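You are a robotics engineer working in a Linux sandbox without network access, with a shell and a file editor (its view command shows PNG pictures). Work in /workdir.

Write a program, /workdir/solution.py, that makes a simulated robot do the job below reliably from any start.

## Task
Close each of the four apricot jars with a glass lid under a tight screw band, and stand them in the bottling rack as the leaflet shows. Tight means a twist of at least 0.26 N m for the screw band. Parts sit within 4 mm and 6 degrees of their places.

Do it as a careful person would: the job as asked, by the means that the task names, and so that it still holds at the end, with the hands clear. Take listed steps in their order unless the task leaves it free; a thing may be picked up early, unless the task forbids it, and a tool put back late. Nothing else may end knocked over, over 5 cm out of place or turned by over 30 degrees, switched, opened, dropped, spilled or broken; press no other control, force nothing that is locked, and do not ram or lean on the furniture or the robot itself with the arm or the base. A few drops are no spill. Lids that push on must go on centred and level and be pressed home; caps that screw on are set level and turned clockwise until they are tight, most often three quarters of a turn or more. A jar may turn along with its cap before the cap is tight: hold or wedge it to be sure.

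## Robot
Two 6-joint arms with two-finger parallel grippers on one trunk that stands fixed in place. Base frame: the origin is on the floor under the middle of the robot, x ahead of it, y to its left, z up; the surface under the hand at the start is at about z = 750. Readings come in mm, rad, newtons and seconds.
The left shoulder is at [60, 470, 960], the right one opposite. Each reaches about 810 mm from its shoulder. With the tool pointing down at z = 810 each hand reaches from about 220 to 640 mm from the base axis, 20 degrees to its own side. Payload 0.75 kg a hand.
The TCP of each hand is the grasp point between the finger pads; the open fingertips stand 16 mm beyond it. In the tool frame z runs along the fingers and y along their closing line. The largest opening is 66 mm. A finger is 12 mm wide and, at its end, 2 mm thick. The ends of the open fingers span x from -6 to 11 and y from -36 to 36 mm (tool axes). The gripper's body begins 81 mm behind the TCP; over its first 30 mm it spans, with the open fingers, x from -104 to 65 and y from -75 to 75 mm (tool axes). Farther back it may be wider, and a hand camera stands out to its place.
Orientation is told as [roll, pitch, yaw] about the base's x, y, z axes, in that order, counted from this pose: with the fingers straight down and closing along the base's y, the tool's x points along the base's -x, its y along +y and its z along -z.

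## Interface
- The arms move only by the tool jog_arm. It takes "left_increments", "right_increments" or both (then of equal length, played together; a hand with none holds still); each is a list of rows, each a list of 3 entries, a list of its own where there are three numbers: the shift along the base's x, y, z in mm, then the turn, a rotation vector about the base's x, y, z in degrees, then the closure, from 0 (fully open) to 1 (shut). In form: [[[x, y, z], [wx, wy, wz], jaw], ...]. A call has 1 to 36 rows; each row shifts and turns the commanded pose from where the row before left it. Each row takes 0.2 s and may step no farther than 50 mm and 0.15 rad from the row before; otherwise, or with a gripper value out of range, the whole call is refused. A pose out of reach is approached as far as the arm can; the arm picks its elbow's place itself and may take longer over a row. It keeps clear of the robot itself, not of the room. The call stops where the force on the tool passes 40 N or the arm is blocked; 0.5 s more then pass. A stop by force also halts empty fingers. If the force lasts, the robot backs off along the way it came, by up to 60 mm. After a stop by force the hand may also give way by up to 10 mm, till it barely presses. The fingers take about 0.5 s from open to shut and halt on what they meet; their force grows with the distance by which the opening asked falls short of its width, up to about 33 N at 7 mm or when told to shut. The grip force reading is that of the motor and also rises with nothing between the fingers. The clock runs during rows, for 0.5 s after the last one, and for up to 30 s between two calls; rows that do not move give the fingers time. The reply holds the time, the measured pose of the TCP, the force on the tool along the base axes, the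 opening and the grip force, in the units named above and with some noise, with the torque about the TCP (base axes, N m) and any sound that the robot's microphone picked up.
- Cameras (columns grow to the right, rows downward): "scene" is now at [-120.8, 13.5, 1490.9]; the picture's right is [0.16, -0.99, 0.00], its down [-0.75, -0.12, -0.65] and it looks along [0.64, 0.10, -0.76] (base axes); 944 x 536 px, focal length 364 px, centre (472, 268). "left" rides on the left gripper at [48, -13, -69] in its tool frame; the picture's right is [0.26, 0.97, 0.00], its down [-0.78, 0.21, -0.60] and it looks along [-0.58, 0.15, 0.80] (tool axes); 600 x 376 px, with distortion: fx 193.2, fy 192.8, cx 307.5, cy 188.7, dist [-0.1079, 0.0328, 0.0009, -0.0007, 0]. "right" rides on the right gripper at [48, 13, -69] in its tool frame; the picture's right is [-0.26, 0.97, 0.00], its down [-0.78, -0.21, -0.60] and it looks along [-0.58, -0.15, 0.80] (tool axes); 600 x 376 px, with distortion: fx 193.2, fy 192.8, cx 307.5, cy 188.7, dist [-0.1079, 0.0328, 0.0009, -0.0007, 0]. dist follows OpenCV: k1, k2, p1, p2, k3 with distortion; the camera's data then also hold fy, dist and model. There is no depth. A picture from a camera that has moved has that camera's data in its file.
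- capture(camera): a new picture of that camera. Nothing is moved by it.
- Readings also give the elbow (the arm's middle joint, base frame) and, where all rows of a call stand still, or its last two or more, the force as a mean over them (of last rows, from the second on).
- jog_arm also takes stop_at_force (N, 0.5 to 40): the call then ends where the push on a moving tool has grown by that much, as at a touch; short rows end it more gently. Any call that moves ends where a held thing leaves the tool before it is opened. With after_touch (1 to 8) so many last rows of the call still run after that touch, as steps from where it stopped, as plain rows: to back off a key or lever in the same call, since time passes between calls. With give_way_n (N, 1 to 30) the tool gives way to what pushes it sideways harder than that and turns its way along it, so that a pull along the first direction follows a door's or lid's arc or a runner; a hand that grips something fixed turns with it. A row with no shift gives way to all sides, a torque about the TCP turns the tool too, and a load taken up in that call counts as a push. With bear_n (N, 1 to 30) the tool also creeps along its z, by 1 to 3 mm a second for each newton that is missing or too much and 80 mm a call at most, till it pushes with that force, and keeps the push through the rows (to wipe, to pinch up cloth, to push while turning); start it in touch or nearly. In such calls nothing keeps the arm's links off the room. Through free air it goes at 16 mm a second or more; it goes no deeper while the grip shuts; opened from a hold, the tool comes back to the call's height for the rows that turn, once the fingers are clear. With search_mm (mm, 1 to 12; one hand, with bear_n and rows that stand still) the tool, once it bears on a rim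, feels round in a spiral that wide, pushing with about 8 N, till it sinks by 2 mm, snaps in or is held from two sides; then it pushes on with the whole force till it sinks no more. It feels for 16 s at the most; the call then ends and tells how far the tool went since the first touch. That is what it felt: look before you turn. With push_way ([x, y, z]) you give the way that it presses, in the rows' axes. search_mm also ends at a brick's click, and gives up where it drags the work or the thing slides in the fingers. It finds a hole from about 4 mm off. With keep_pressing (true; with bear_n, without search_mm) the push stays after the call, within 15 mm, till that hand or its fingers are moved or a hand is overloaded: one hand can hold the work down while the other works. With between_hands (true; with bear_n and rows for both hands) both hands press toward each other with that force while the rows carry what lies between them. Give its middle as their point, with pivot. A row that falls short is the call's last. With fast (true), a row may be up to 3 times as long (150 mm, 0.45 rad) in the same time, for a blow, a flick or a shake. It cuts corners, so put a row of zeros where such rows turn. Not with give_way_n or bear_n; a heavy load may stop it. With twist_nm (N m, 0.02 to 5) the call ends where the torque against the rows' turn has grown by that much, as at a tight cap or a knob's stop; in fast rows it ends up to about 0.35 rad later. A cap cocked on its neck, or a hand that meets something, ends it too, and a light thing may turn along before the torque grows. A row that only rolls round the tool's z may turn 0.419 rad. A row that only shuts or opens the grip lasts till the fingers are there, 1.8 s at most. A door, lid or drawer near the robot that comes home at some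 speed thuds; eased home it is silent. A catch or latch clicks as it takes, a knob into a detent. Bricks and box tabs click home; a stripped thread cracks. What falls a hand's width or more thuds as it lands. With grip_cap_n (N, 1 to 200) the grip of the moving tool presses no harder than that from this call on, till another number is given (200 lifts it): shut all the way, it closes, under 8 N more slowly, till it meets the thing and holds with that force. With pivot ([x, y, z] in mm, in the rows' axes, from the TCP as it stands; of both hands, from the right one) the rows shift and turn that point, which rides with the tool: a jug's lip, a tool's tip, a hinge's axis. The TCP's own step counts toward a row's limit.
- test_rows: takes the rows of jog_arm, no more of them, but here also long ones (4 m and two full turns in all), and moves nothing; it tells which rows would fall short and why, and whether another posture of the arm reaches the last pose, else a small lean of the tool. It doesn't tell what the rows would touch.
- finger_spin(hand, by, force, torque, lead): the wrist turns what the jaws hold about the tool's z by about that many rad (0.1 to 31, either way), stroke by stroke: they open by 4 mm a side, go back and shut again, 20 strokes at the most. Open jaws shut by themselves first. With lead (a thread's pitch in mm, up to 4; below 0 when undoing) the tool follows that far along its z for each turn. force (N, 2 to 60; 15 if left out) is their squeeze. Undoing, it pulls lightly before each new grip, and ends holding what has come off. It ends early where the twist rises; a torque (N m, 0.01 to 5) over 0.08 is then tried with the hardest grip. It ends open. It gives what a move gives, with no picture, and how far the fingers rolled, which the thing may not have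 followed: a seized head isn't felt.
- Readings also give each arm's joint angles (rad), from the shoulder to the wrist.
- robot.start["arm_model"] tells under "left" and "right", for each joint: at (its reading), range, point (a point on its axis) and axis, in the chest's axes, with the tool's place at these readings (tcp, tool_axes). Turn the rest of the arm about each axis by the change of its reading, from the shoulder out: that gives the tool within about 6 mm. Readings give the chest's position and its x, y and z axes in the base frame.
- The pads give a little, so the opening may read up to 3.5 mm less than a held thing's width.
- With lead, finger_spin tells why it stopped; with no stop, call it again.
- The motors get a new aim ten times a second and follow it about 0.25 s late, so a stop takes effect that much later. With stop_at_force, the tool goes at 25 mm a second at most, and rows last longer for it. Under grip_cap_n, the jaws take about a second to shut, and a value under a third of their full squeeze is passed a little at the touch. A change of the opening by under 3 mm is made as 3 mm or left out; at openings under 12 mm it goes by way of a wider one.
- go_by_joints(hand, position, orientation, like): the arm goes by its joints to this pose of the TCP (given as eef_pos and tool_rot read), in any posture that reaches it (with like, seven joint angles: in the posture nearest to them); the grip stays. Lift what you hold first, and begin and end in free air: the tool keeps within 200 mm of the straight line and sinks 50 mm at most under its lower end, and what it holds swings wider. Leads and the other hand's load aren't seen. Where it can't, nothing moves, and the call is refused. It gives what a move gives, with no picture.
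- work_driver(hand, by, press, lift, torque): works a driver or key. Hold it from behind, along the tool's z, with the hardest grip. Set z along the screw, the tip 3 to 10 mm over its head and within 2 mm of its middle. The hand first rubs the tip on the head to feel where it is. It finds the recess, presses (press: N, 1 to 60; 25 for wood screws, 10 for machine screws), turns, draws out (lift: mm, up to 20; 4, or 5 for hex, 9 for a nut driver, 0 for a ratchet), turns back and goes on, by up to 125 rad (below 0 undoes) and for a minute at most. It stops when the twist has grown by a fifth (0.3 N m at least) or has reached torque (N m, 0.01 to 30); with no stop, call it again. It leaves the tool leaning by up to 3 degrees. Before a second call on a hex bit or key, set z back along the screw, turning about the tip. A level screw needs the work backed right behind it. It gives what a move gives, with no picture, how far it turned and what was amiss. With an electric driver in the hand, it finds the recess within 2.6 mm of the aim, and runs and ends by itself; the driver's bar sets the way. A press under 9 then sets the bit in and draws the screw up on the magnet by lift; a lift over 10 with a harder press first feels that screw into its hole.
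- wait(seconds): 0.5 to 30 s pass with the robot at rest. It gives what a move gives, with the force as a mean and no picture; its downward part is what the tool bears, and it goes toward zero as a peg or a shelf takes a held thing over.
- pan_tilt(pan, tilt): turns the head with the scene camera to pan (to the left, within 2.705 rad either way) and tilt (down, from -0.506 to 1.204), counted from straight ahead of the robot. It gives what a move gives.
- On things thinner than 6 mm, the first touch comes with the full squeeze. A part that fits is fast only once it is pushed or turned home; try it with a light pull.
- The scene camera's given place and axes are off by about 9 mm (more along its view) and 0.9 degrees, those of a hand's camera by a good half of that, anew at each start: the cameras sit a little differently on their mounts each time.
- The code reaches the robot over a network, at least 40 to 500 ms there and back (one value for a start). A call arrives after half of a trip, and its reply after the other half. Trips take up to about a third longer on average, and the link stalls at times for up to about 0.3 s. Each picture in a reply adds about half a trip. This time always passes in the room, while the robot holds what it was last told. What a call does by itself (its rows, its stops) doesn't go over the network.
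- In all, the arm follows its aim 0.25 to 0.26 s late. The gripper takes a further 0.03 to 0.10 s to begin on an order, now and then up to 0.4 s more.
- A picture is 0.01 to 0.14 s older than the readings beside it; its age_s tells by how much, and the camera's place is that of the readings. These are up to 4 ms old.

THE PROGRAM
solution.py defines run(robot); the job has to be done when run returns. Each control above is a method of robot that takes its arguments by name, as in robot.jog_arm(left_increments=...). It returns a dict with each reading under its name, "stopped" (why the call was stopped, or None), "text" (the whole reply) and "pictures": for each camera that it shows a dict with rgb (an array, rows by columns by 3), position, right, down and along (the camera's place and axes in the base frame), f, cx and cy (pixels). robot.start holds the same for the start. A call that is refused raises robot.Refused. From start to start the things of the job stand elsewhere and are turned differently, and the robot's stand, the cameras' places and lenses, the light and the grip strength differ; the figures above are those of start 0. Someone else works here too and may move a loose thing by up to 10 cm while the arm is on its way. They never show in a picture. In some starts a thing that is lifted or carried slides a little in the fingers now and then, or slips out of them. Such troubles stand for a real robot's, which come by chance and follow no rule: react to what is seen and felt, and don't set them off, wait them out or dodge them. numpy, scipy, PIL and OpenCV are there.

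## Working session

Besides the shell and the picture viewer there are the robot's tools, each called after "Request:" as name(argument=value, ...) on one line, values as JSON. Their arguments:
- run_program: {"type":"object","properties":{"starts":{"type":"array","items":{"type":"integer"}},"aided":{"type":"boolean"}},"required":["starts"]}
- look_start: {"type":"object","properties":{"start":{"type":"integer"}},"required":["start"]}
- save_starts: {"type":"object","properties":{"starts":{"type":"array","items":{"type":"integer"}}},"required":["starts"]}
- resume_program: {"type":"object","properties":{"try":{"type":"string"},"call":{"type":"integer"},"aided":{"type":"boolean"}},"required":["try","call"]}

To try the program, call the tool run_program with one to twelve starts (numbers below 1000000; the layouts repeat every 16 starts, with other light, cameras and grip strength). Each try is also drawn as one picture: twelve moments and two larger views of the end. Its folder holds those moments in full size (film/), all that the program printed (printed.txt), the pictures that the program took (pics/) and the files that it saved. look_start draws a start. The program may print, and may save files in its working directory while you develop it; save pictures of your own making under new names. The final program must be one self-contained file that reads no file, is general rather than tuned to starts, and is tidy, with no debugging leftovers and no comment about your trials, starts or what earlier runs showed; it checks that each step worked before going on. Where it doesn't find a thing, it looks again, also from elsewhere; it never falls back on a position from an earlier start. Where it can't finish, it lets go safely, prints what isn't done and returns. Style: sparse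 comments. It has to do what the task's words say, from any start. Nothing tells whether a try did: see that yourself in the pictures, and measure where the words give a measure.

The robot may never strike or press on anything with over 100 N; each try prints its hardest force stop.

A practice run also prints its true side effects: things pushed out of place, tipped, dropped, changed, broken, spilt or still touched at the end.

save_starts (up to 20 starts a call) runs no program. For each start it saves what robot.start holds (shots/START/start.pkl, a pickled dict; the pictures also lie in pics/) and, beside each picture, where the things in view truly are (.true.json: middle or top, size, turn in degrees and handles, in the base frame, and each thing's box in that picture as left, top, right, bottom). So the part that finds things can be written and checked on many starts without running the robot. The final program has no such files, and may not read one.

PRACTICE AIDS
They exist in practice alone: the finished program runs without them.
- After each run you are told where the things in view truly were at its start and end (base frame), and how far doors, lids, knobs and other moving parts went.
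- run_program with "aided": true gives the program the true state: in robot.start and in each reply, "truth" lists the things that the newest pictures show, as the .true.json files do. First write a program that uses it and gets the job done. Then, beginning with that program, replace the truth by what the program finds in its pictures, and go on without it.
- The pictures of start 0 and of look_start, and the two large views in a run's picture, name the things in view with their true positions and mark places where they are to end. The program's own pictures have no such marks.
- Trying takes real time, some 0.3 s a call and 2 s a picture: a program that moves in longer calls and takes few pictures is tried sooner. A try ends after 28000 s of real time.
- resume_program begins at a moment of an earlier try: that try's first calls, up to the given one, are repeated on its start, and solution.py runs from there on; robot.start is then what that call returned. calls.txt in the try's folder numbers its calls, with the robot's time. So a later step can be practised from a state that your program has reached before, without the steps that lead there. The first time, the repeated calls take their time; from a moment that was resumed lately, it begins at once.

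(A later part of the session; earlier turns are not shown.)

Request:
run_program(starts=[144,145,146,147,148,150,151,152,154,156,157,158], aided=true)

```text
start 144: the program ran to its end; ended at 1510 s after 1072 calls; force stops 0; side effects: none; picture: runs/054_start144/film.png
truly, at the start (base frame, mm): apricot preserve jar middle [492.0, 302.0, 804.0], turned -167.0 degrees; glass jar lid middle [521.0, 137.0, 772.0], turned 156.0 degrees; apricot preserve jar middle [652.0, -60.0, 804.0], turned 72.0 degrees; glass jar lid middle [398.0, -313.0, 772.0], turned -3.0 degrees; apricot preserve jar middle [420.0, 106.0, 804.0], turned -159.0 degrees; glass jar lid middle [441.0, 184.0, 772.0], turned -3.0 degrees; apricot preserve jar middle [434.0, -220.0, 804.0], turned 111.0 degrees; glass jar lid middle [501.0, -313.0, 772.0], turned 86.0 degrees; screw band middle [580.0, 270.0, 771.0], turned -90.0 degrees; screw band middle [682.0, -205.0, 768.0], turned 56.0 degrees; screw band middle [381.0, 272.0, 771.0], turned -125.0 degrees; screw band middle [664.0, -331.0, 771.0], turned -120.0 degrees; bottling rack middle [505.0, -60.0, 784.0], turned -90.0 degrees; bottling board middle [520.0, -60.0, 756.0], turned -90.0 degrees
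truly, at the end (base frame, mm): apricot preserve jar middle [551.0, -15.0, 808.0], turned 119.0 degrees; glass jar lid middle [551.0, -15.0, 854.0], turned 132.0 degrees; apricot preserve jar middle [331.0, -392.0, 792.0], turned -52.0 degrees; glass jar lid middle [550.0, -104.0, 854.0], turned -1.0 degrees; apricot preserve jar middle [460.0, -104.0, 808.0], turned 170.0 degrees; glass jar lid middle [460.0, -105.0, 854.0], turned -38.0 degrees; apricot preserve jar middle [550.0, -104.0, 808.0], turned 128.0 degrees; glass jar lid middle [332.0, -393.0, 838.0], turned 31.0 degrees; screw band middle [551.0, -15.0, 848.0], turned 35.0 degrees; screw band middle [460.0, -104.0, 848.0], turned -146.0 degrees; screw band middle [331.0, -392.0, 832.0], turned -164.0 degrees; screw band middle [550.0, -104.0, 848.0], turned 72.0 degrees; khaki shorts middle [541.0, -573.0, 783.0], its own corners (two of the hem, then the upper outer ends) [[551.0, -528.0, 751.0], [422.0, -537.0, 751.0], [423.0, -641.0, 756.0], [571.0, -667.0, 752.0]], the middle of its top edge [465.0, -594.0, 751.0], 18% lying open
Not done: 1 of the 4 jars are not closed and in the rack, because the open jar is not where it was.

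start 145: the program ran to its end; ended at 288 s after 187 calls; force stops 0; side effects: none; picture: runs/054_start145/film.png
truly, at the start (base frame, mm): apricot preserve jar middle [614.0, 146.0, 804.0], turned 20.0 degrees; glass jar lid middle [537.0, 397.0, 760.0], turned 37.0 degrees; apricot preserve jar middle [713.0, -76.0, 804.0], turned -171.0 degrees; glass jar lid middle [454.0, -340.0, 772.0], turned 9.0 degrees; apricot preserve jar middle [432.0, 151.0, 804.0], turned 62.0 degrees; glass jar lid middle [575.0, 233.0, 772.0], turned 167.0 degrees; apricot preserve jar middle [434.0, -197.0, 804.0], turned 84.0 degrees; glass jar lid middle [603.0, -190.0, 772.0], turned 120.0 degrees; screw band middle [630.0, 320.0, 771.0], turned -90.0 degrees; screw band middle [615.0, -379.0, 771.0], turned -144.0 degrees; screw band middle [525.0, 320.0, 771.0], turned -90.0 degrees; screw band middle [710.0, -334.0, 771.0], turned 21.0 degrees; bottling rack middle [555.0, -10.0, 784.0], turned -90.0 degrees; bottling board middle [570.0, -10.0, 756.0], turned -90.0 degrees; khaki shorts middle [591.0, -524.0, 783.0], its own corners (two of the hem, then the upper outer ends) [[601.0, -478.0, 751.0], [472.0, -487.0, 751.0], [473.0, -591.0, 756.0], [621.0, -617.0, 752.0]], the middle of its top edge [515.0, -544.0, 751.0], 18% lying open
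truly, at the end (base frame, mm): apricot preserve jar middle [614.0, 146.0, 804.0], turned 20.0 degrees; glass jar lid middle [537.0, 397.0, 760.0], turned 37.0 degrees; apricot preserve jar middle [488.0, -142.0, 790.0], turned -19.0 degrees; glass jar lid middle [454.0, -340.0, 772.0], turned 9.0 degrees; apricot preserve jar middle [432.0, 151.0, 804.0], turned 62.0 degrees; glass jar lid middle [575.0, 233.0, 772.0], turned 167.0 degrees; apricot preserve jar middle [434.0, -197.0, 804.0], turned 84.0 degrees; glass jar lid middle [612.0, -190.0, 772.0], turned 123.0 degrees; screw band middle [630.0, 320.0, 771.0], turned -90.0 degrees; screw band middle [615.0, -379.0, 771.0], turned -144.0 degrees; screw band middle [525.0, 320.0, 771.0], turned -90.0 degrees; screw band middle [710.0, -334.0, 771.0], turned 21.0 degrees; khaki shorts middle [591.0, -524.0, 783.0], its own corners (two of the hem, then the upper outer ends) [[601.0, -478.0, 751.0], [472.0, -487.0, 751.0], [473.0, -591.0, 756.0], [621.0, -617.0, 752.0]], the middle of its top edge [515.0, -544.0, 751.0], 18% lying open
Not done: 4 of the 4 jars are not closed and in the rack, because the open jar is out of reach.

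start 146: the program ran to its end; ended at 655 s after 473 calls; force stops 0; side effects: none; picture: runs/054_start146/film.png
truly, at the start (base frame, mm): apricot preserve jar middle [618.0, 385.0, 804.0], turned -75.0 degrees; glass jar lid middle [384.0, 437.0, 772.0], turned -29.0 degrees; apricot preserve jar middle [556.0, -89.0, 804.0], turned -27.0 degrees; glass jar lid middle [601.0, -178.0, 772.0], turned 38.0 degrees; apricot preserve jar middle [378.0, 325.0, 804.0], turned -151.0 degrees; glass jar lid middle [533.0, 396.0, 772.0], turned -113.0 degrees; apricot preserve jar middle [661.0, 122.0, 804.0], turned 64.0 degrees; glass jar lid middle [387.0, -11.0, 772.0], turned -76.0 degrees; screw band middle [580.0, 470.0, 771.0], turned -90.0 degrees; screw band middle [402.0, -209.0, 771.0], turned -152.0 degrees; screw band middle [424.0, 524.0, 767.0], turned -108.0 degrees; screw band middle [509.0, -194.0, 771.0], turned 0.0 degrees; bottling rack middle [505.0, 140.0, 784.0], turned -90.0 degrees; bottling board middle [520.0, 140.0, 756.0], turned -90.0 degrees
truly, at the end (base frame, mm): apricot preserve jar middle [618.0, 385.0, 804.0], turned -75.0 degrees; glass jar lid middle [339.0, -36.0, 817.0], turned -105.0 degrees; apricot preserve jar middle [556.0, -89.0, 804.0], turned -27.0 degrees; glass jar lid middle [601.0, -178.0, 772.0], turned 38.0 degrees; apricot preserve jar middle [378.0, 325.0, 804.0], turned -151.0 degrees; glass jar lid middle [533.0, 396.0, 772.0], turned -113.0 degrees; apricot preserve jar middle [335.0, -25.0, 779.0], turned -160.0 degrees; glass jar lid middle [320.0, 19.0, 779.0], turned -160.0 degrees; screw band middle [580.0, 470.0, 771.0], turned -90.0 degrees; screw band middle [402.0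, -209.0, 771.0], turned -152.0 degrees; screw band middle [424.0, 524.0, 767.0], turned -108.0 degrees; screw band middle [322.0, 13.0, 779.0], turned 20.0 degrees; khaki shorts middle [541.0, -373.0, 783.0], its own corners (two of the hem, then the upper outer ends) [[551.0, -328.0, 751.0], [422.0, -337.0, 751.0], [423.0, -441.0, 756.0], [571.0, -467.0, 752.0]], the middle of its top edge [465.0, -394.0, 751.0], 18% lying open
Not done: 4 of the 4 jars are not closed and in the rack, because the open jar is not where it was.

start 147: the program ran to its end; ended at 1371 s after 966 calls; force stops 4, the hardest at 40 N; side effects: none; picture: runs/054_start147/film.png
truly, at the start (base frame, mm): apricot preserve jar middle [636.0, 257.0, 804.0], turned 3.0 degrees; glass jar lid middle [573.0, 502.0, 760.0], turned -84.0 degrees; apricot preserve jar middle [667.0, -163.0, 804.0], turned -160.0 degrees; glass jar lid middle [463.0, -155.0, 772.0], turned -91.0 degrees; apricot preserve jar middle [475.0, 250.0, 804.0], turned -90.0 degrees; glass jar lid middle [508.0, 329.0, 772.0], turned -135.0 degrees; apricot preserve jar middle [475.0, -70.0, 804.0], turned -90.0 degrees; glass jar lid middle [595.0, -75.0, 772.0], turned -124.0 degrees; screw band middle [580.0, 420.0, 771.0], turned -90.0 degrees; screw band middle [382.0, -204.0, 771.0], turned 55.0 degrees; screw band middle [474.0, 457.0, 771.0], turned -44.0 degrees; screw band middle [501.0, -266.0, 771.0], turned -72.0 degrees; bottling rack middle [505.0, 90.0, 784.0], turned -90.0 degrees; bottling board middle [520.0, 90.0, 756.0], turned -90.0 degrees; khaki shorts middle [541.0, -424.0, 783.0], its own corners (two of the hem, then the upper outer ends) [[551.0, -378.0,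 751.0], [422.0, -387.0, 751.0], [423.0, -491.0, 756.0], [571.0, -517.0, 752.0]], the middle of its top edge [465.0, -444.0, 751.0], 18% lying open
truly, at the end (base frame, mm): apricot preserve jar middle [321.0, -178.0, 778.0], turned 148.0 degrees; glass jar lid middle [545.0, 48.0, 854.0], turned -142.0 degrees; apricot preserve jar middle [545.0, 49.0, 808.0], turned -90.0 degrees; apricot preserve jar middle [203.0, -75.0, 778.0], turned 0.0 degrees; apricot preserve jar middle [448.0, -78.0, 804.0], turned -87.0 degrees; glass jar lid middle [447.0, -78.0, 850.0], turned -127.0 degrees; screw band middle [422.0, 85.0, 790.0], turned -107.0 degrees; screw band middle [203.0, -115.0, 778.0], turned 0.0 degrees; screw band middle [300.0, -212.0, 778.0], turned 148.0 degrees; screw band middle [545.0, 49.0, 848.0], turned 52.0 degrees; khaki shorts middle [541.0, -424.0, 783.0], its own corners (two of the hem, then the upper outer ends) [[551.0, -378.0, 751.0], [422.0, -387.0, 751.0], [423.0, -491.0, 756.0], [571.0, -517.0, 752.0]], the middle of its top edge [465.0, -444.0, 751.0], 18% lying open
Not done: 3 of the 4 jars are not closed and in the rack, because the screw band is not where it was.

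start 148: the program ran to its end; ended at 869 s after 538 calls; force stops 0; side effects: none; picture: runs/054_start148/film.png
truly, at the start (base frame, mm): apricot preserve jar middle [490.0, 508.0, 792.0], turned 168.0 degrees; glass jar lid middle [615.0, 505.0, 760.0], turned -30.0 degrees; apricot preserve jar middle [702.0, -156.0, 804.0], turned -93.0 degrees; glass jar lid middle [618.0, -113.0, 772.0], turned 17.0 degrees; apricot preserve jar middle [465.0, 261.0, 804.0], turned 89.0 degrees; glass jar lid middle [452.0, 369.0, 772.0], turned -164.0 degrees; apricot preserve jar middle [560.0, -334.0, 789.0], turned 1.0 degrees; glass jar lid middle [684.0, -251.0, 772.0], turned 105.0 degrees; screw band middle [630.0, 420.0, 771.0], turned -90.0 degrees; screw band middle [434.0, -148.0, 771.0], turned -144.0 degrees; screw band middle [607.0, 266.0, 771.0], turned -139.0 degrees; screw band middle [486.0, -266.0, 771.0], turned -146.0 degrees; bottling rack middle [555.0, 90.0, 784.0], turned -90.0 degrees; bottling board middle [570.0, 90.0, 756.0], turned -90.0 degrees
truly, at the end (base frame, mm): apricot preserve jar middle [510.0, 58.0, 817.0], turned 147.0 degrees; glass jar lid middle [600.0, 44.0, 854.0], turned -42.0 degrees; apricot preserve jar middle [702.0, -156.0, 804.0], turned -93.0 degrees; glass jar lid middle [618.0, -113.0, 772.0], turned 17.0 degrees; apricot preserve jar middle [600.0, 44.0, 808.0], turned 103.0 degrees; glass jar lid middle [377.0, 43.0, 760.0], turned 178.0 degrees; apricot preserve jar middle [560.0, -334.0, 789.0], turned 1.0 degrees; glass jar lid middle [510.0, 102.0, 829.0], turned 173.0 degrees; screw band middle [630.0, 420.0, 771.0], turned -90.0 degrees; screw band middle [600.0,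 44.0, 848.0], turned 68.0 degrees; screw band middle [607.0, 266.0, 771.0], turned -139.0 degrees; screw band middle [510.0, 96.0, 828.0], turned 1.0 degrees; khaki shorts middle [590.0, -424.0, 782.0], its own corners (two of the hem, then the upper outer ends) [[602.0, -378.0, 751.0], [471.0, -388.0, 751.0], [473.0, -492.0, 755.0], [621.0, -517.0, 752.0]], the middle of its top edge [515.0, -444.0, 751.0], 18% lying open
Not done: 3 of the 4 jars are not closed and in the rack, because the open jar is out of reach.

start 150: the program ran to its end; ended at 1734 s after 934 calls; force stops 2, the hardest at 51 N; side effects: none; picture: runs/054_start150/film.png
truly, at the start (base frame, mm): apricot preserve jar middle [613.0, 252.0, 792.0], turned 156.0 degrees; glass jar lid middle [580.0, 85.0, 772.0], turned -90.0 degrees; apricot preserve jar middle [657.0, -470.0, 804.0], turned -7.0 degrees; glass jar lid middle [492.0, -398.0, 772.0], turned 167.0 degrees; apricot preserve jar middle [392.0, 80.0, 804.0], turned 64.0 degrees; glass jar lid middle [506.0, -19.0, 772.0], turned 164.0 degrees; apricot preserve jar middle [640.0, -332.0, 804.0], turned 170.0 degrees; glass jar lid middle [385.0, -383.0, 772.0], turned -179.0 degrees; screw band middle [580.0, 170.0, 771.0], turned -90.0 degrees; screw band middle [679.0, -201.0, 768.0], turned -98.0 degrees; screw band middle [488.0, 81.0, 771.0], turned -34.0 degrees; screw band middle [554.0, -510.0, 771.0], turned -9.0 degrees; bottling rack middle [505.0, -160.0, 784.0], turned -90.0 degrees; bottling board middle [520.0, -160.0, 756.0], turned -90.0 degrees
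truly, at the end (base frame, mm): apricot preserve jar middle [460.0, -204.0, 808.0], turned 65.0 degrees; glass jar lid middle [459.0, -204.0, 854.0], turned -132.0 degrees; apricot preserve jar middle [224.0, -126.0, 778.0], turned 34.0 degrees; glass jar lid middle [549.0, -204.0, 854.0], turned -170.0 degrees; apricot preserve jar middle [550.0, -205.0, 808.0], turned 25.0 degrees; glass jar lid middle [199.0, -88.0, 779.0], turned 34.0 degrees; apricot preserve jar middle [549.0, -114.0, 808.0], turned -55.0 degrees; glass jar lid middle [548.0, -114.0, 854.0], turned -137.0 degrees; screw band middle [549.0, -114.0, 848.0], turned 41.0 degrees; screw band middle [202.0, -93.0, 778.0], turned 34.0 degrees; screw band middle [550.0, -205.0, 848.0], turned 86.0 degrees; screw band middle [460.0, -204.0, 848.0], turned 134.0 degrees; khaki shorts middle [541.0, -674.0, 783.0], its own corners (two of the hem, then the upper outer ends) [[551.0, -628.0, 751.0], [422.0, -637.0, 751.0], [423.0, -741.0, 756.0], [571.0, -767.0, 752.0]], the middle of its top edge [465.0, -694.0, 751.0], 18% lying open
Not done: 1 of the 4 jars are not closed and in the rack, because the open jar is not where it was.

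start 151: the program ran to its end; ended at 246 s after 165 calls; force stops 0; side effects: none; picture: runs/054_start151/film.png
truly, at the start (base frame, mm): apricot preserve jar middle [502.0, 268.0, 804.0], turned -2.0 degrees; glass jar lid middle [552.0, 129.0, 772.0], turned -130.0 degrees; apricot preserve jar middle [666.0, -350.0, 804.0], turned 180.0 degrees; glass jar lid middle [483.0, -440.0, 768.0], turned 170.0 degrees; apricot preserve jar middle [520.0, 360.0, 792.0], turned 47.0 degrees; glass jar lid middle [422.0, 353.0, 760.0], turned 169.0 degrees; apricot preserve jar middle [669.0, -142.0, 804.0], turned 29.0 degrees; glass jar lid middle [522.0, -333.0, 772.0], turned 36.0 degrees; screw band middle [580.0, 270.0, 771.0], turned -90.0 degrees; screw band middle [614.0, -267.0, 771.0], turned -134.0 degrees; screw band middle [408.0, 156.0, 771.0], turned 58.0 degrees; screw band middle [376.0, -239.0, 771.0], turned 44.0 degrees; bottling rack middle [505.0, -60.0, 784.0], turned -90.0 degrees; bottling board middle [520.0, -60.0, 756.0], turned -90.0 degrees
truly, at the end (base frame, mm): apricot preserve jar middle [502.0, 268.0, 804.0], turned -2.0 degrees; glass jar lid middle [552.0, 129.0, 772.0], turned -130.0 degrees; apricot preserve jar middle [666.0, -350.0, 804.0], turned 180.0 degrees; glass jar lid middle [483.0, -440.0, 768.0], turned 170.0 degrees; apricot preserve jar middle [520.0, 360.0, 792.0], turned 47.0 degrees; glass jar lid middle [422.0, 353.0, 760.0], turned 169.0 degrees; apricot preserve jar middle [255.0, -94.0, 779.0], turned 128.0 degrees; glass jar lid middle [522.0, -333.0, 772.0], turned 36.0 degrees; screw band middle [580.0, 270.0, 771.0], turned -90.0 degrees; screw band middle [614.0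, -267.0, 771.0], turned -134.0 degrees; screw band middle [408.0, 156.0, 771.0], turned 58.0 degrees; screw band middle [376.0, -239.0, 771.0], turned 44.0 degrees; khaki shorts middle [541.0, -573.0, 784.0], its own corners (two of the hem, then the upper outer ends) [[551.0, -528.0, 751.0], [422.0, -537.0, 751.0], [423.0, -641.0, 756.0], [571.0, -667.0, 752.0]], the middle of its top edge [465.0, -594.0, 751.0], 18% lying open
Not done: 4 of the 4 jars are not closed and in the rack, because the open jar is out of reach.

start 152: the program ran to its end; ended at 1348 s after 831 calls; force stops 0; side effects: none; picture: runs/054_start152/film.png
truly, at the start (base frame, mm): apricot preserve jar middle [515.0, 410.0, 792.0], turned -80.0 degrees; glass jar lid middle [605.0, 132.0, 772.0], turned -162.0 degrees; apricot preserve jar middle [497.0, -227.0, 804.0], turned 98.0 degrees; glass jar lid middle [379.0, -296.0, 772.0], turned -169.0 degrees; apricot preserve jar middle [517.0, 150.0, 804.0], turned -63.0 degrees; glass jar lid middle [392.0, 203.0, 772.0], turned 152.0 degrees; apricot preserve jar middle [537.0, -342.0, 804.0], turned 146.0 degrees; glass jar lid middle [654.0, -172.0, 772.0], turned -162.0 degrees; screw band middle [580.0, 320.0, 771.0], turned -90.0 degrees; screw band middle [675.0, -292.0, 769.0], turned -132.0 degrees; screw band middle [464.0, 295.0, 771.0], turned 1.0 degrees; screw band middle [391.0, -187.0, 771.0], turned 18.0 degrees; bottling rack middle [505.0, -10.0, 784.0], turned -90.0 degrees; bottling board middle [520.0, -10.0, 756.0], turned -90.0 degrees
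truly, at the end (base frame, mm): apricot preserve jar middle [551.0, 34.0, 808.0], turned -126.0 degrees; glass jar lid middle [205.0, -44.0, 778.0], turned 30.0 degrees; apricot preserve jar middle [550.0, -54.0, 808.0], turned 115.0 degrees; glass jar lid middle [551.0, 35.0, 854.0], turned -125.0 degrees; apricot preserve jar middle [228.0, -84.0, 778.0], turned -150.0 degrees; glass jar lid middle [550.0, -54.0, 854.0], turned 116.0 degrees; apricot preserve jar middle [537.0, -342.0, 804.0], turned 146.0 degrees; glass jar lid middle [654.0, -172.0, 772.0], turned -162.0 degrees; screw band middle [551.0, 34.0, 848.0], turned 44.0 degrees; screw band middle [207.0, -49.0, 778.0], turned 30.0 degrees; screw band middle [550.0, -54.0, 848.0], turned 133.0 degrees; screw band middle [312.0, -198.0, 759.0], turned -27.0 degrees; khaki shorts middle [541.0, -524.0, 783.0], its own corners (two of the hem, then the upper outer ends) [[551.0, -478.0, 751.0], [422.0, -487.0, 751.0], [423.0, -591.0, 756.0], [571.0, -617.0, 752.0]], the middle of its top edge [465.0, -544.0, 751.0], 18% lying open
Not done: 2 of the 4 jars are not closed and in the rack, because the closed jar is out of reach.

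start 154: the program ran to its end; ended at 1552 s after 968 calls; force stops 0; side effects: none; picture: runs/054_start154/film.png
truly, at the start (base frame, mm): apricot preserve jar middle [498.0, 372.0, 804.0], turned 86.0 degrees; glass jar lid middle [552.0, 500.0, 760.0], turned 130.0 degrees; apricot preserve jar middle [513.0, -76.0, 804.0], turned -109.0 degrees; glass jar lid middle [514.0, -210.0, 772.0], turned 148.0 degrees; apricot preserve jar middle [657.0, 76.0, 804.0], turned -11.0 degrees; glass jar lid middle [414.0, 468.0, 768.0], turned 36.0 degrees; apricot preserve jar middle [392.0, -139.0, 804.0], turned -33.0 degrees; glass jar lid middle [376.0, 157.0, 772.0], turned 97.0 degrees; screw band middle [580.0, 420.0, 771.0], turned -90.0 degrees; screw band middle [638.0, -276.0, 771.0], turned 60.0 degrees; screw band middle [383.0, 298.0, 771.0], turned 147.0 degrees; screw band middle [655.0, -53.0, 771.0], turned 95.0 degrees; bottling rack middle [505.0, 90.0, 784.0], turned -90.0 degrees; bottling board middle [520.0, 90.0, 756.0], turned -90.0 degrees
truly, at the end (base frame, mm): apricot preserve jar middle [551.0, 134.0, 808.0], turned -169.0 degrees; glass jar lid middle [461.0, 45.0, 854.0], turned 83.0 degrees; apricot preserve jar middle [461.0, 134.0, 808.0], turned 23.0 degrees; glass jar lid middle [551.0, 134.0, 854.0], turned -153.0 degrees; apricot preserve jar middle [552.0, 45.0, 808.0], turned -1.0 degrees; glass jar lid middle [462.0, 134.0, 854.0], turned 64.0 degrees; apricot preserve jar middle [462.0, 44.0, 808.0], turned 1.0 degrees; glass jar lid middle [551.0, 44.0, 854.0], turned 71.0 degrees; screw band middle [551.0, 134.0, 848.0], turned 56.0 degrees; screw band middle [462.0, 44.0, 848.0],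 turned -81.0 degrees; screw band middle [552.0, 45.0, 848.0], turned -89.0 degrees; screw band middle [461.0, 134.0, 848.0], turned -29.0 degrees; khaki shorts middle [541.0, -424.0, 783.0], its own corners (two of the hem, then the upper outer ends) [[551.0, -378.0, 751.0], [422.0, -387.0, 751.0], [423.0, -491.0, 756.0], [571.0, -517.0, 752.0]], the middle of its top edge [465.0, -444.0, 751.0], 18% lying open

start 156: the program ran to its end; ended at 1481 s after 943 calls; force stops 0; side effects: none; picture: runs/054_start156/film.png
truly, at the start (base frame, mm): apricot preserve jar middle [514.0, 346.0, 792.0], turned -93.0 degrees; glass jar lid middle [386.0, 174.0, 772.0], turned 24.0 degrees; apricot preserve jar middle [654.0, -69.0, 804.0], turned -21.0 degrees; glass jar lid middle [658.0, -264.0, 772.0], turned 162.0 degrees; apricot preserve jar middle [583.0, 157.0, 804.0], turned -119.0 degrees; glass jar lid middle [469.0, 232.0, 772.0], turned 176.0 degrees; apricot preserve jar middle [526.0, -374.0, 804.0], turned -175.0 degrees; glass jar lid middle [644.0, -192.0, 772.0], turned -4.0 degrees; screw band middle [580.0, 270.0, 771.0], turned -90.0 degrees; screw band middle [643.0, -374.0, 771.0], turned 175.0 degrees; screw band middle [390.0, 314.0, 767.0], turned -25.0 degrees; screw band middle [393.0, -348.0, 771.0], turned -145.0 degrees; bottling rack middle [505.0, -60.0, 784.0], turned -90.0 degrees; bottling board middle [520.0, -60.0, 756.0], turned -90.0 degrees
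truly, at the end (base frame, mm): apricot preserve jar middle [317.0, 96.0, 792.0], turned -135.0 degrees; glass jar lid middle [352.0, -234.0, 761.0], turned 116.0 degrees; apricot preserve jar middle [550.0, -104.0, 808.0], turned -150.0 degrees; glass jar lid middle [317.0, 96.0, 838.0], turned -158.0 degrees; apricot preserve jar middle [583.0, 157.0, 804.0], turned -119.0 degrees; glass jar lid middle [551.0, -16.0, 854.0], turned 141.0 degrees; apricot preserve jar middle [551.0, -16.0, 808.0], turned -125.0 degrees; glass jar lid middle [550.0, -104.0, 854.0], turned 13.0 degrees; screw band middle [580.0, 270.0, 771.0], turned -90.0 degrees; screw band middle [550.0, -104.0, 848.0], turned -28.0 degrees; screw band middle [551.0, -16.0, 848.0], turned 9.0 degrees; screw band middle [318.0, 96.0, 848.0], turned -148.0 degrees; khaki shorts middle [541.0, -574.0, 783.0], its own corners (two of the hem, then the upper outer ends) [[551.0, -528.0, 751.0], [422.0, -537.0, 751.0], [423.0, -641.0, 756.0], [571.0, -667.0, 752.0]], the middle of its top edge [465.0, -594.0, 751.0], 18% lying open
Not done: 2 of the 4 jars are not closed and in the rack, because the screw band keeps moving.

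start 157: the program ran to its end; ended at 1637 s after 1085 calls; force stops 0; side effects: none; picture: runs/054_start157/film.png
truly, at the start (base frame, mm): apricot preserve jar middle [397.0, 486.0, 778.0], turned 178.0 degrees; glass jar lid middle [555.0, 289.0, 772.0], turned -53.0 degrees; apricot preserve jar middle [377.0, -268.0, 804.0], turned 20.0 degrees; glass jar lid middle [494.0, -285.0, 772.0], turned 165.0 degrees; apricot preserve jar middle [429.0, 191.0, 804.0], turned -119.0 degrees; glass jar lid middle [618.0, 462.0, 760.0], turned 114.0 degrees; apricot preserve jar middle [457.0, -105.0, 804.0], turned 85.0 degrees; glass jar lid middle [657.0, -103.0, 772.0], turned 94.0 degrees; screw band middle [580.0, 370.0, 771.0], turned -90.0 degrees; screw band middle [561.0, -111.0, 771.0], turned 140.0 degrees; screw band middle [420.0, 306.0, 771.0], turned -167.0 degrees; screw band middle [660.0, -184.0, 771.0], turned 81.0 degrees; bottling rack middle [505.0, 40.0, 784.0], turned -90.0 degrees; bottling board middle [520.0, 40.0, 756.0], turned -90.0 degrees; khaki shorts middle [541.0, -474.0, 783.0], its own corners (two of the hem, then the upper outer ends) [[551.0, -428.0, 751.0], [422.0, -437.0, 751.0], [423.0, -541.0, 756.0], [571.0, -567.0, 752.0]], the middle of its top edge [465.0, -494.0, 751.0], 18% lying open
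truly, at the end (base frame, mm): apricot preserve jar middle [461.0, -4.0, 808.0], turned 31.0 degrees; glass jar lid middle [550.0, 86.0, 854.0], turned 13.0 degrees; apricot preserve jar middle [630.0, -215.0, 790.0], turned 107.0 degrees; apricot preserve jar middle [550.0, 85.0, 808.0], turned -15.0 degrees; glass jar lid middle [549.0, -4.0, 854.0], turned 178.0 degrees; apricot preserve jar middle [549.0, -3.0, 808.0], turned -151.0 degrees; glass jar lid middle [461.0, -3.0, 854.0], turned 100.0 degrees; screw band middle [549.0, -3.0, 848.0], turned 132.0 degrees; screw band middle [461.0, -4.0, 848.0], turned -81.0 degrees; screw band middle [668.0, -204.0, 790.0], turned -73.0 degrees; screw band middle [550.0, 85.0, 848.0], turned 30.0 degrees; khaki shorts middle [541.0, -474.0, 783.0], its own corners (two of the hem, then the upper outer ends) [[551.0, -428.0, 751.0], [422.0, -437.0, 751.0], [423.0, -541.0, 756.0], [571.0, -567.0, 752.0]], the middle of its top edge [465.0, -494.0, 751.0], 18% lying open
Not done: 1 of the 4 jars are not closed and in the rack, because the open jar keeps moving.

start 158: the program ran to its end; ended at 1065 s after 719 calls; force stops 0; side effects: none; picture: runs/054_start158/film.png
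truly, at the start (base frame, mm): apricot preserve jar middle [434.0, 252.0, 804.0], turned -58.0 degrees; glass jar lid middle [457.0, 165.0, 772.0], turned -91.0 degrees; apricot preserve jar middle [696.0, -118.0, 804.0], turned 152.0 degrees; glass jar lid middle [482.0, -347.0, 772.0], turned 89.0 degrees; apricot preserve jar middle [548.0, 154.0, 804.0], turned -158.0 degrees; glass jar lid middle [554.0, 367.0, 769.0], turned -55.0 degrees; apricot preserve jar middle [525.0, -170.0, 804.0], turned -90.0 degrees; glass jar lid middle [598.0, -248.0, 772.0], turned -22.0 degrees; screw band middle [630.0, 320.0, 771.0], turned -90.0 degrees; screw band middle [592.0, -376.0, 771.0], turned 24.0 degrees; screw band middle [449.0, 342.0, 771.0], turned -111.0 degrees; screw band middle [448.0, -225.0, 771.0], turned 7.0 degrees; bottling rack middle [555.0, -10.0, 784.0], turned -90.0 degrees; bottling board middle [570.0, -10.0, 756.0], turned -90.0 degrees
truly, at the end (base frame, mm): apricot preserve jar middle [525.0, 125.0, 790.0], turned -105.0 degrees; glass jar lid middle [570.0, 113.0, 790.0], turned -105.0 degrees; apricot preserve jar middle [602.0, 34.0, 808.0], turned -25.0 degrees; glass jar lid middle [600.0, -56.0, 854.0], turned 106.0 degrees; apricot preserve jar middle [332.0, 133.0, 779.0], turned 97.0 degrees; glass jar lid middle [554.0, 367.0, 769.0], turned -55.0 degrees; apricot preserve jar middle [600.0, -55.0, 808.0], turned -55.0 degrees; glass jar lid middle [601.0, 34.0, 854.0], turned 54.0 degrees; screw band middle [630.0, 320.0, 771.0], turned -90.0 degrees; screw band middle [600.0, -55.0, 848.0], turned -175.0 degrees; screw band middle [564.0, 115.0, 790.0], turned 75.0 degrees; screw band middle [602.0, 34.0, 848.0],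 turned -108.0 degrees; khaki shorts middle [591.0, -523.0, 783.0], its own corners (two of the hem, then the upper outer ends) [[601.0, -478.0, 751.0], [472.0, -487.0, 751.0], [473.0, -591.0, 756.0], [621.0, -617.0, 752.0]], the middle of its top edge [515.0, -544.0, 751.0], 18% lying open
Not done: 2 of the 4 jars are not closed and in the rack, because the open jar is out of reach.
```

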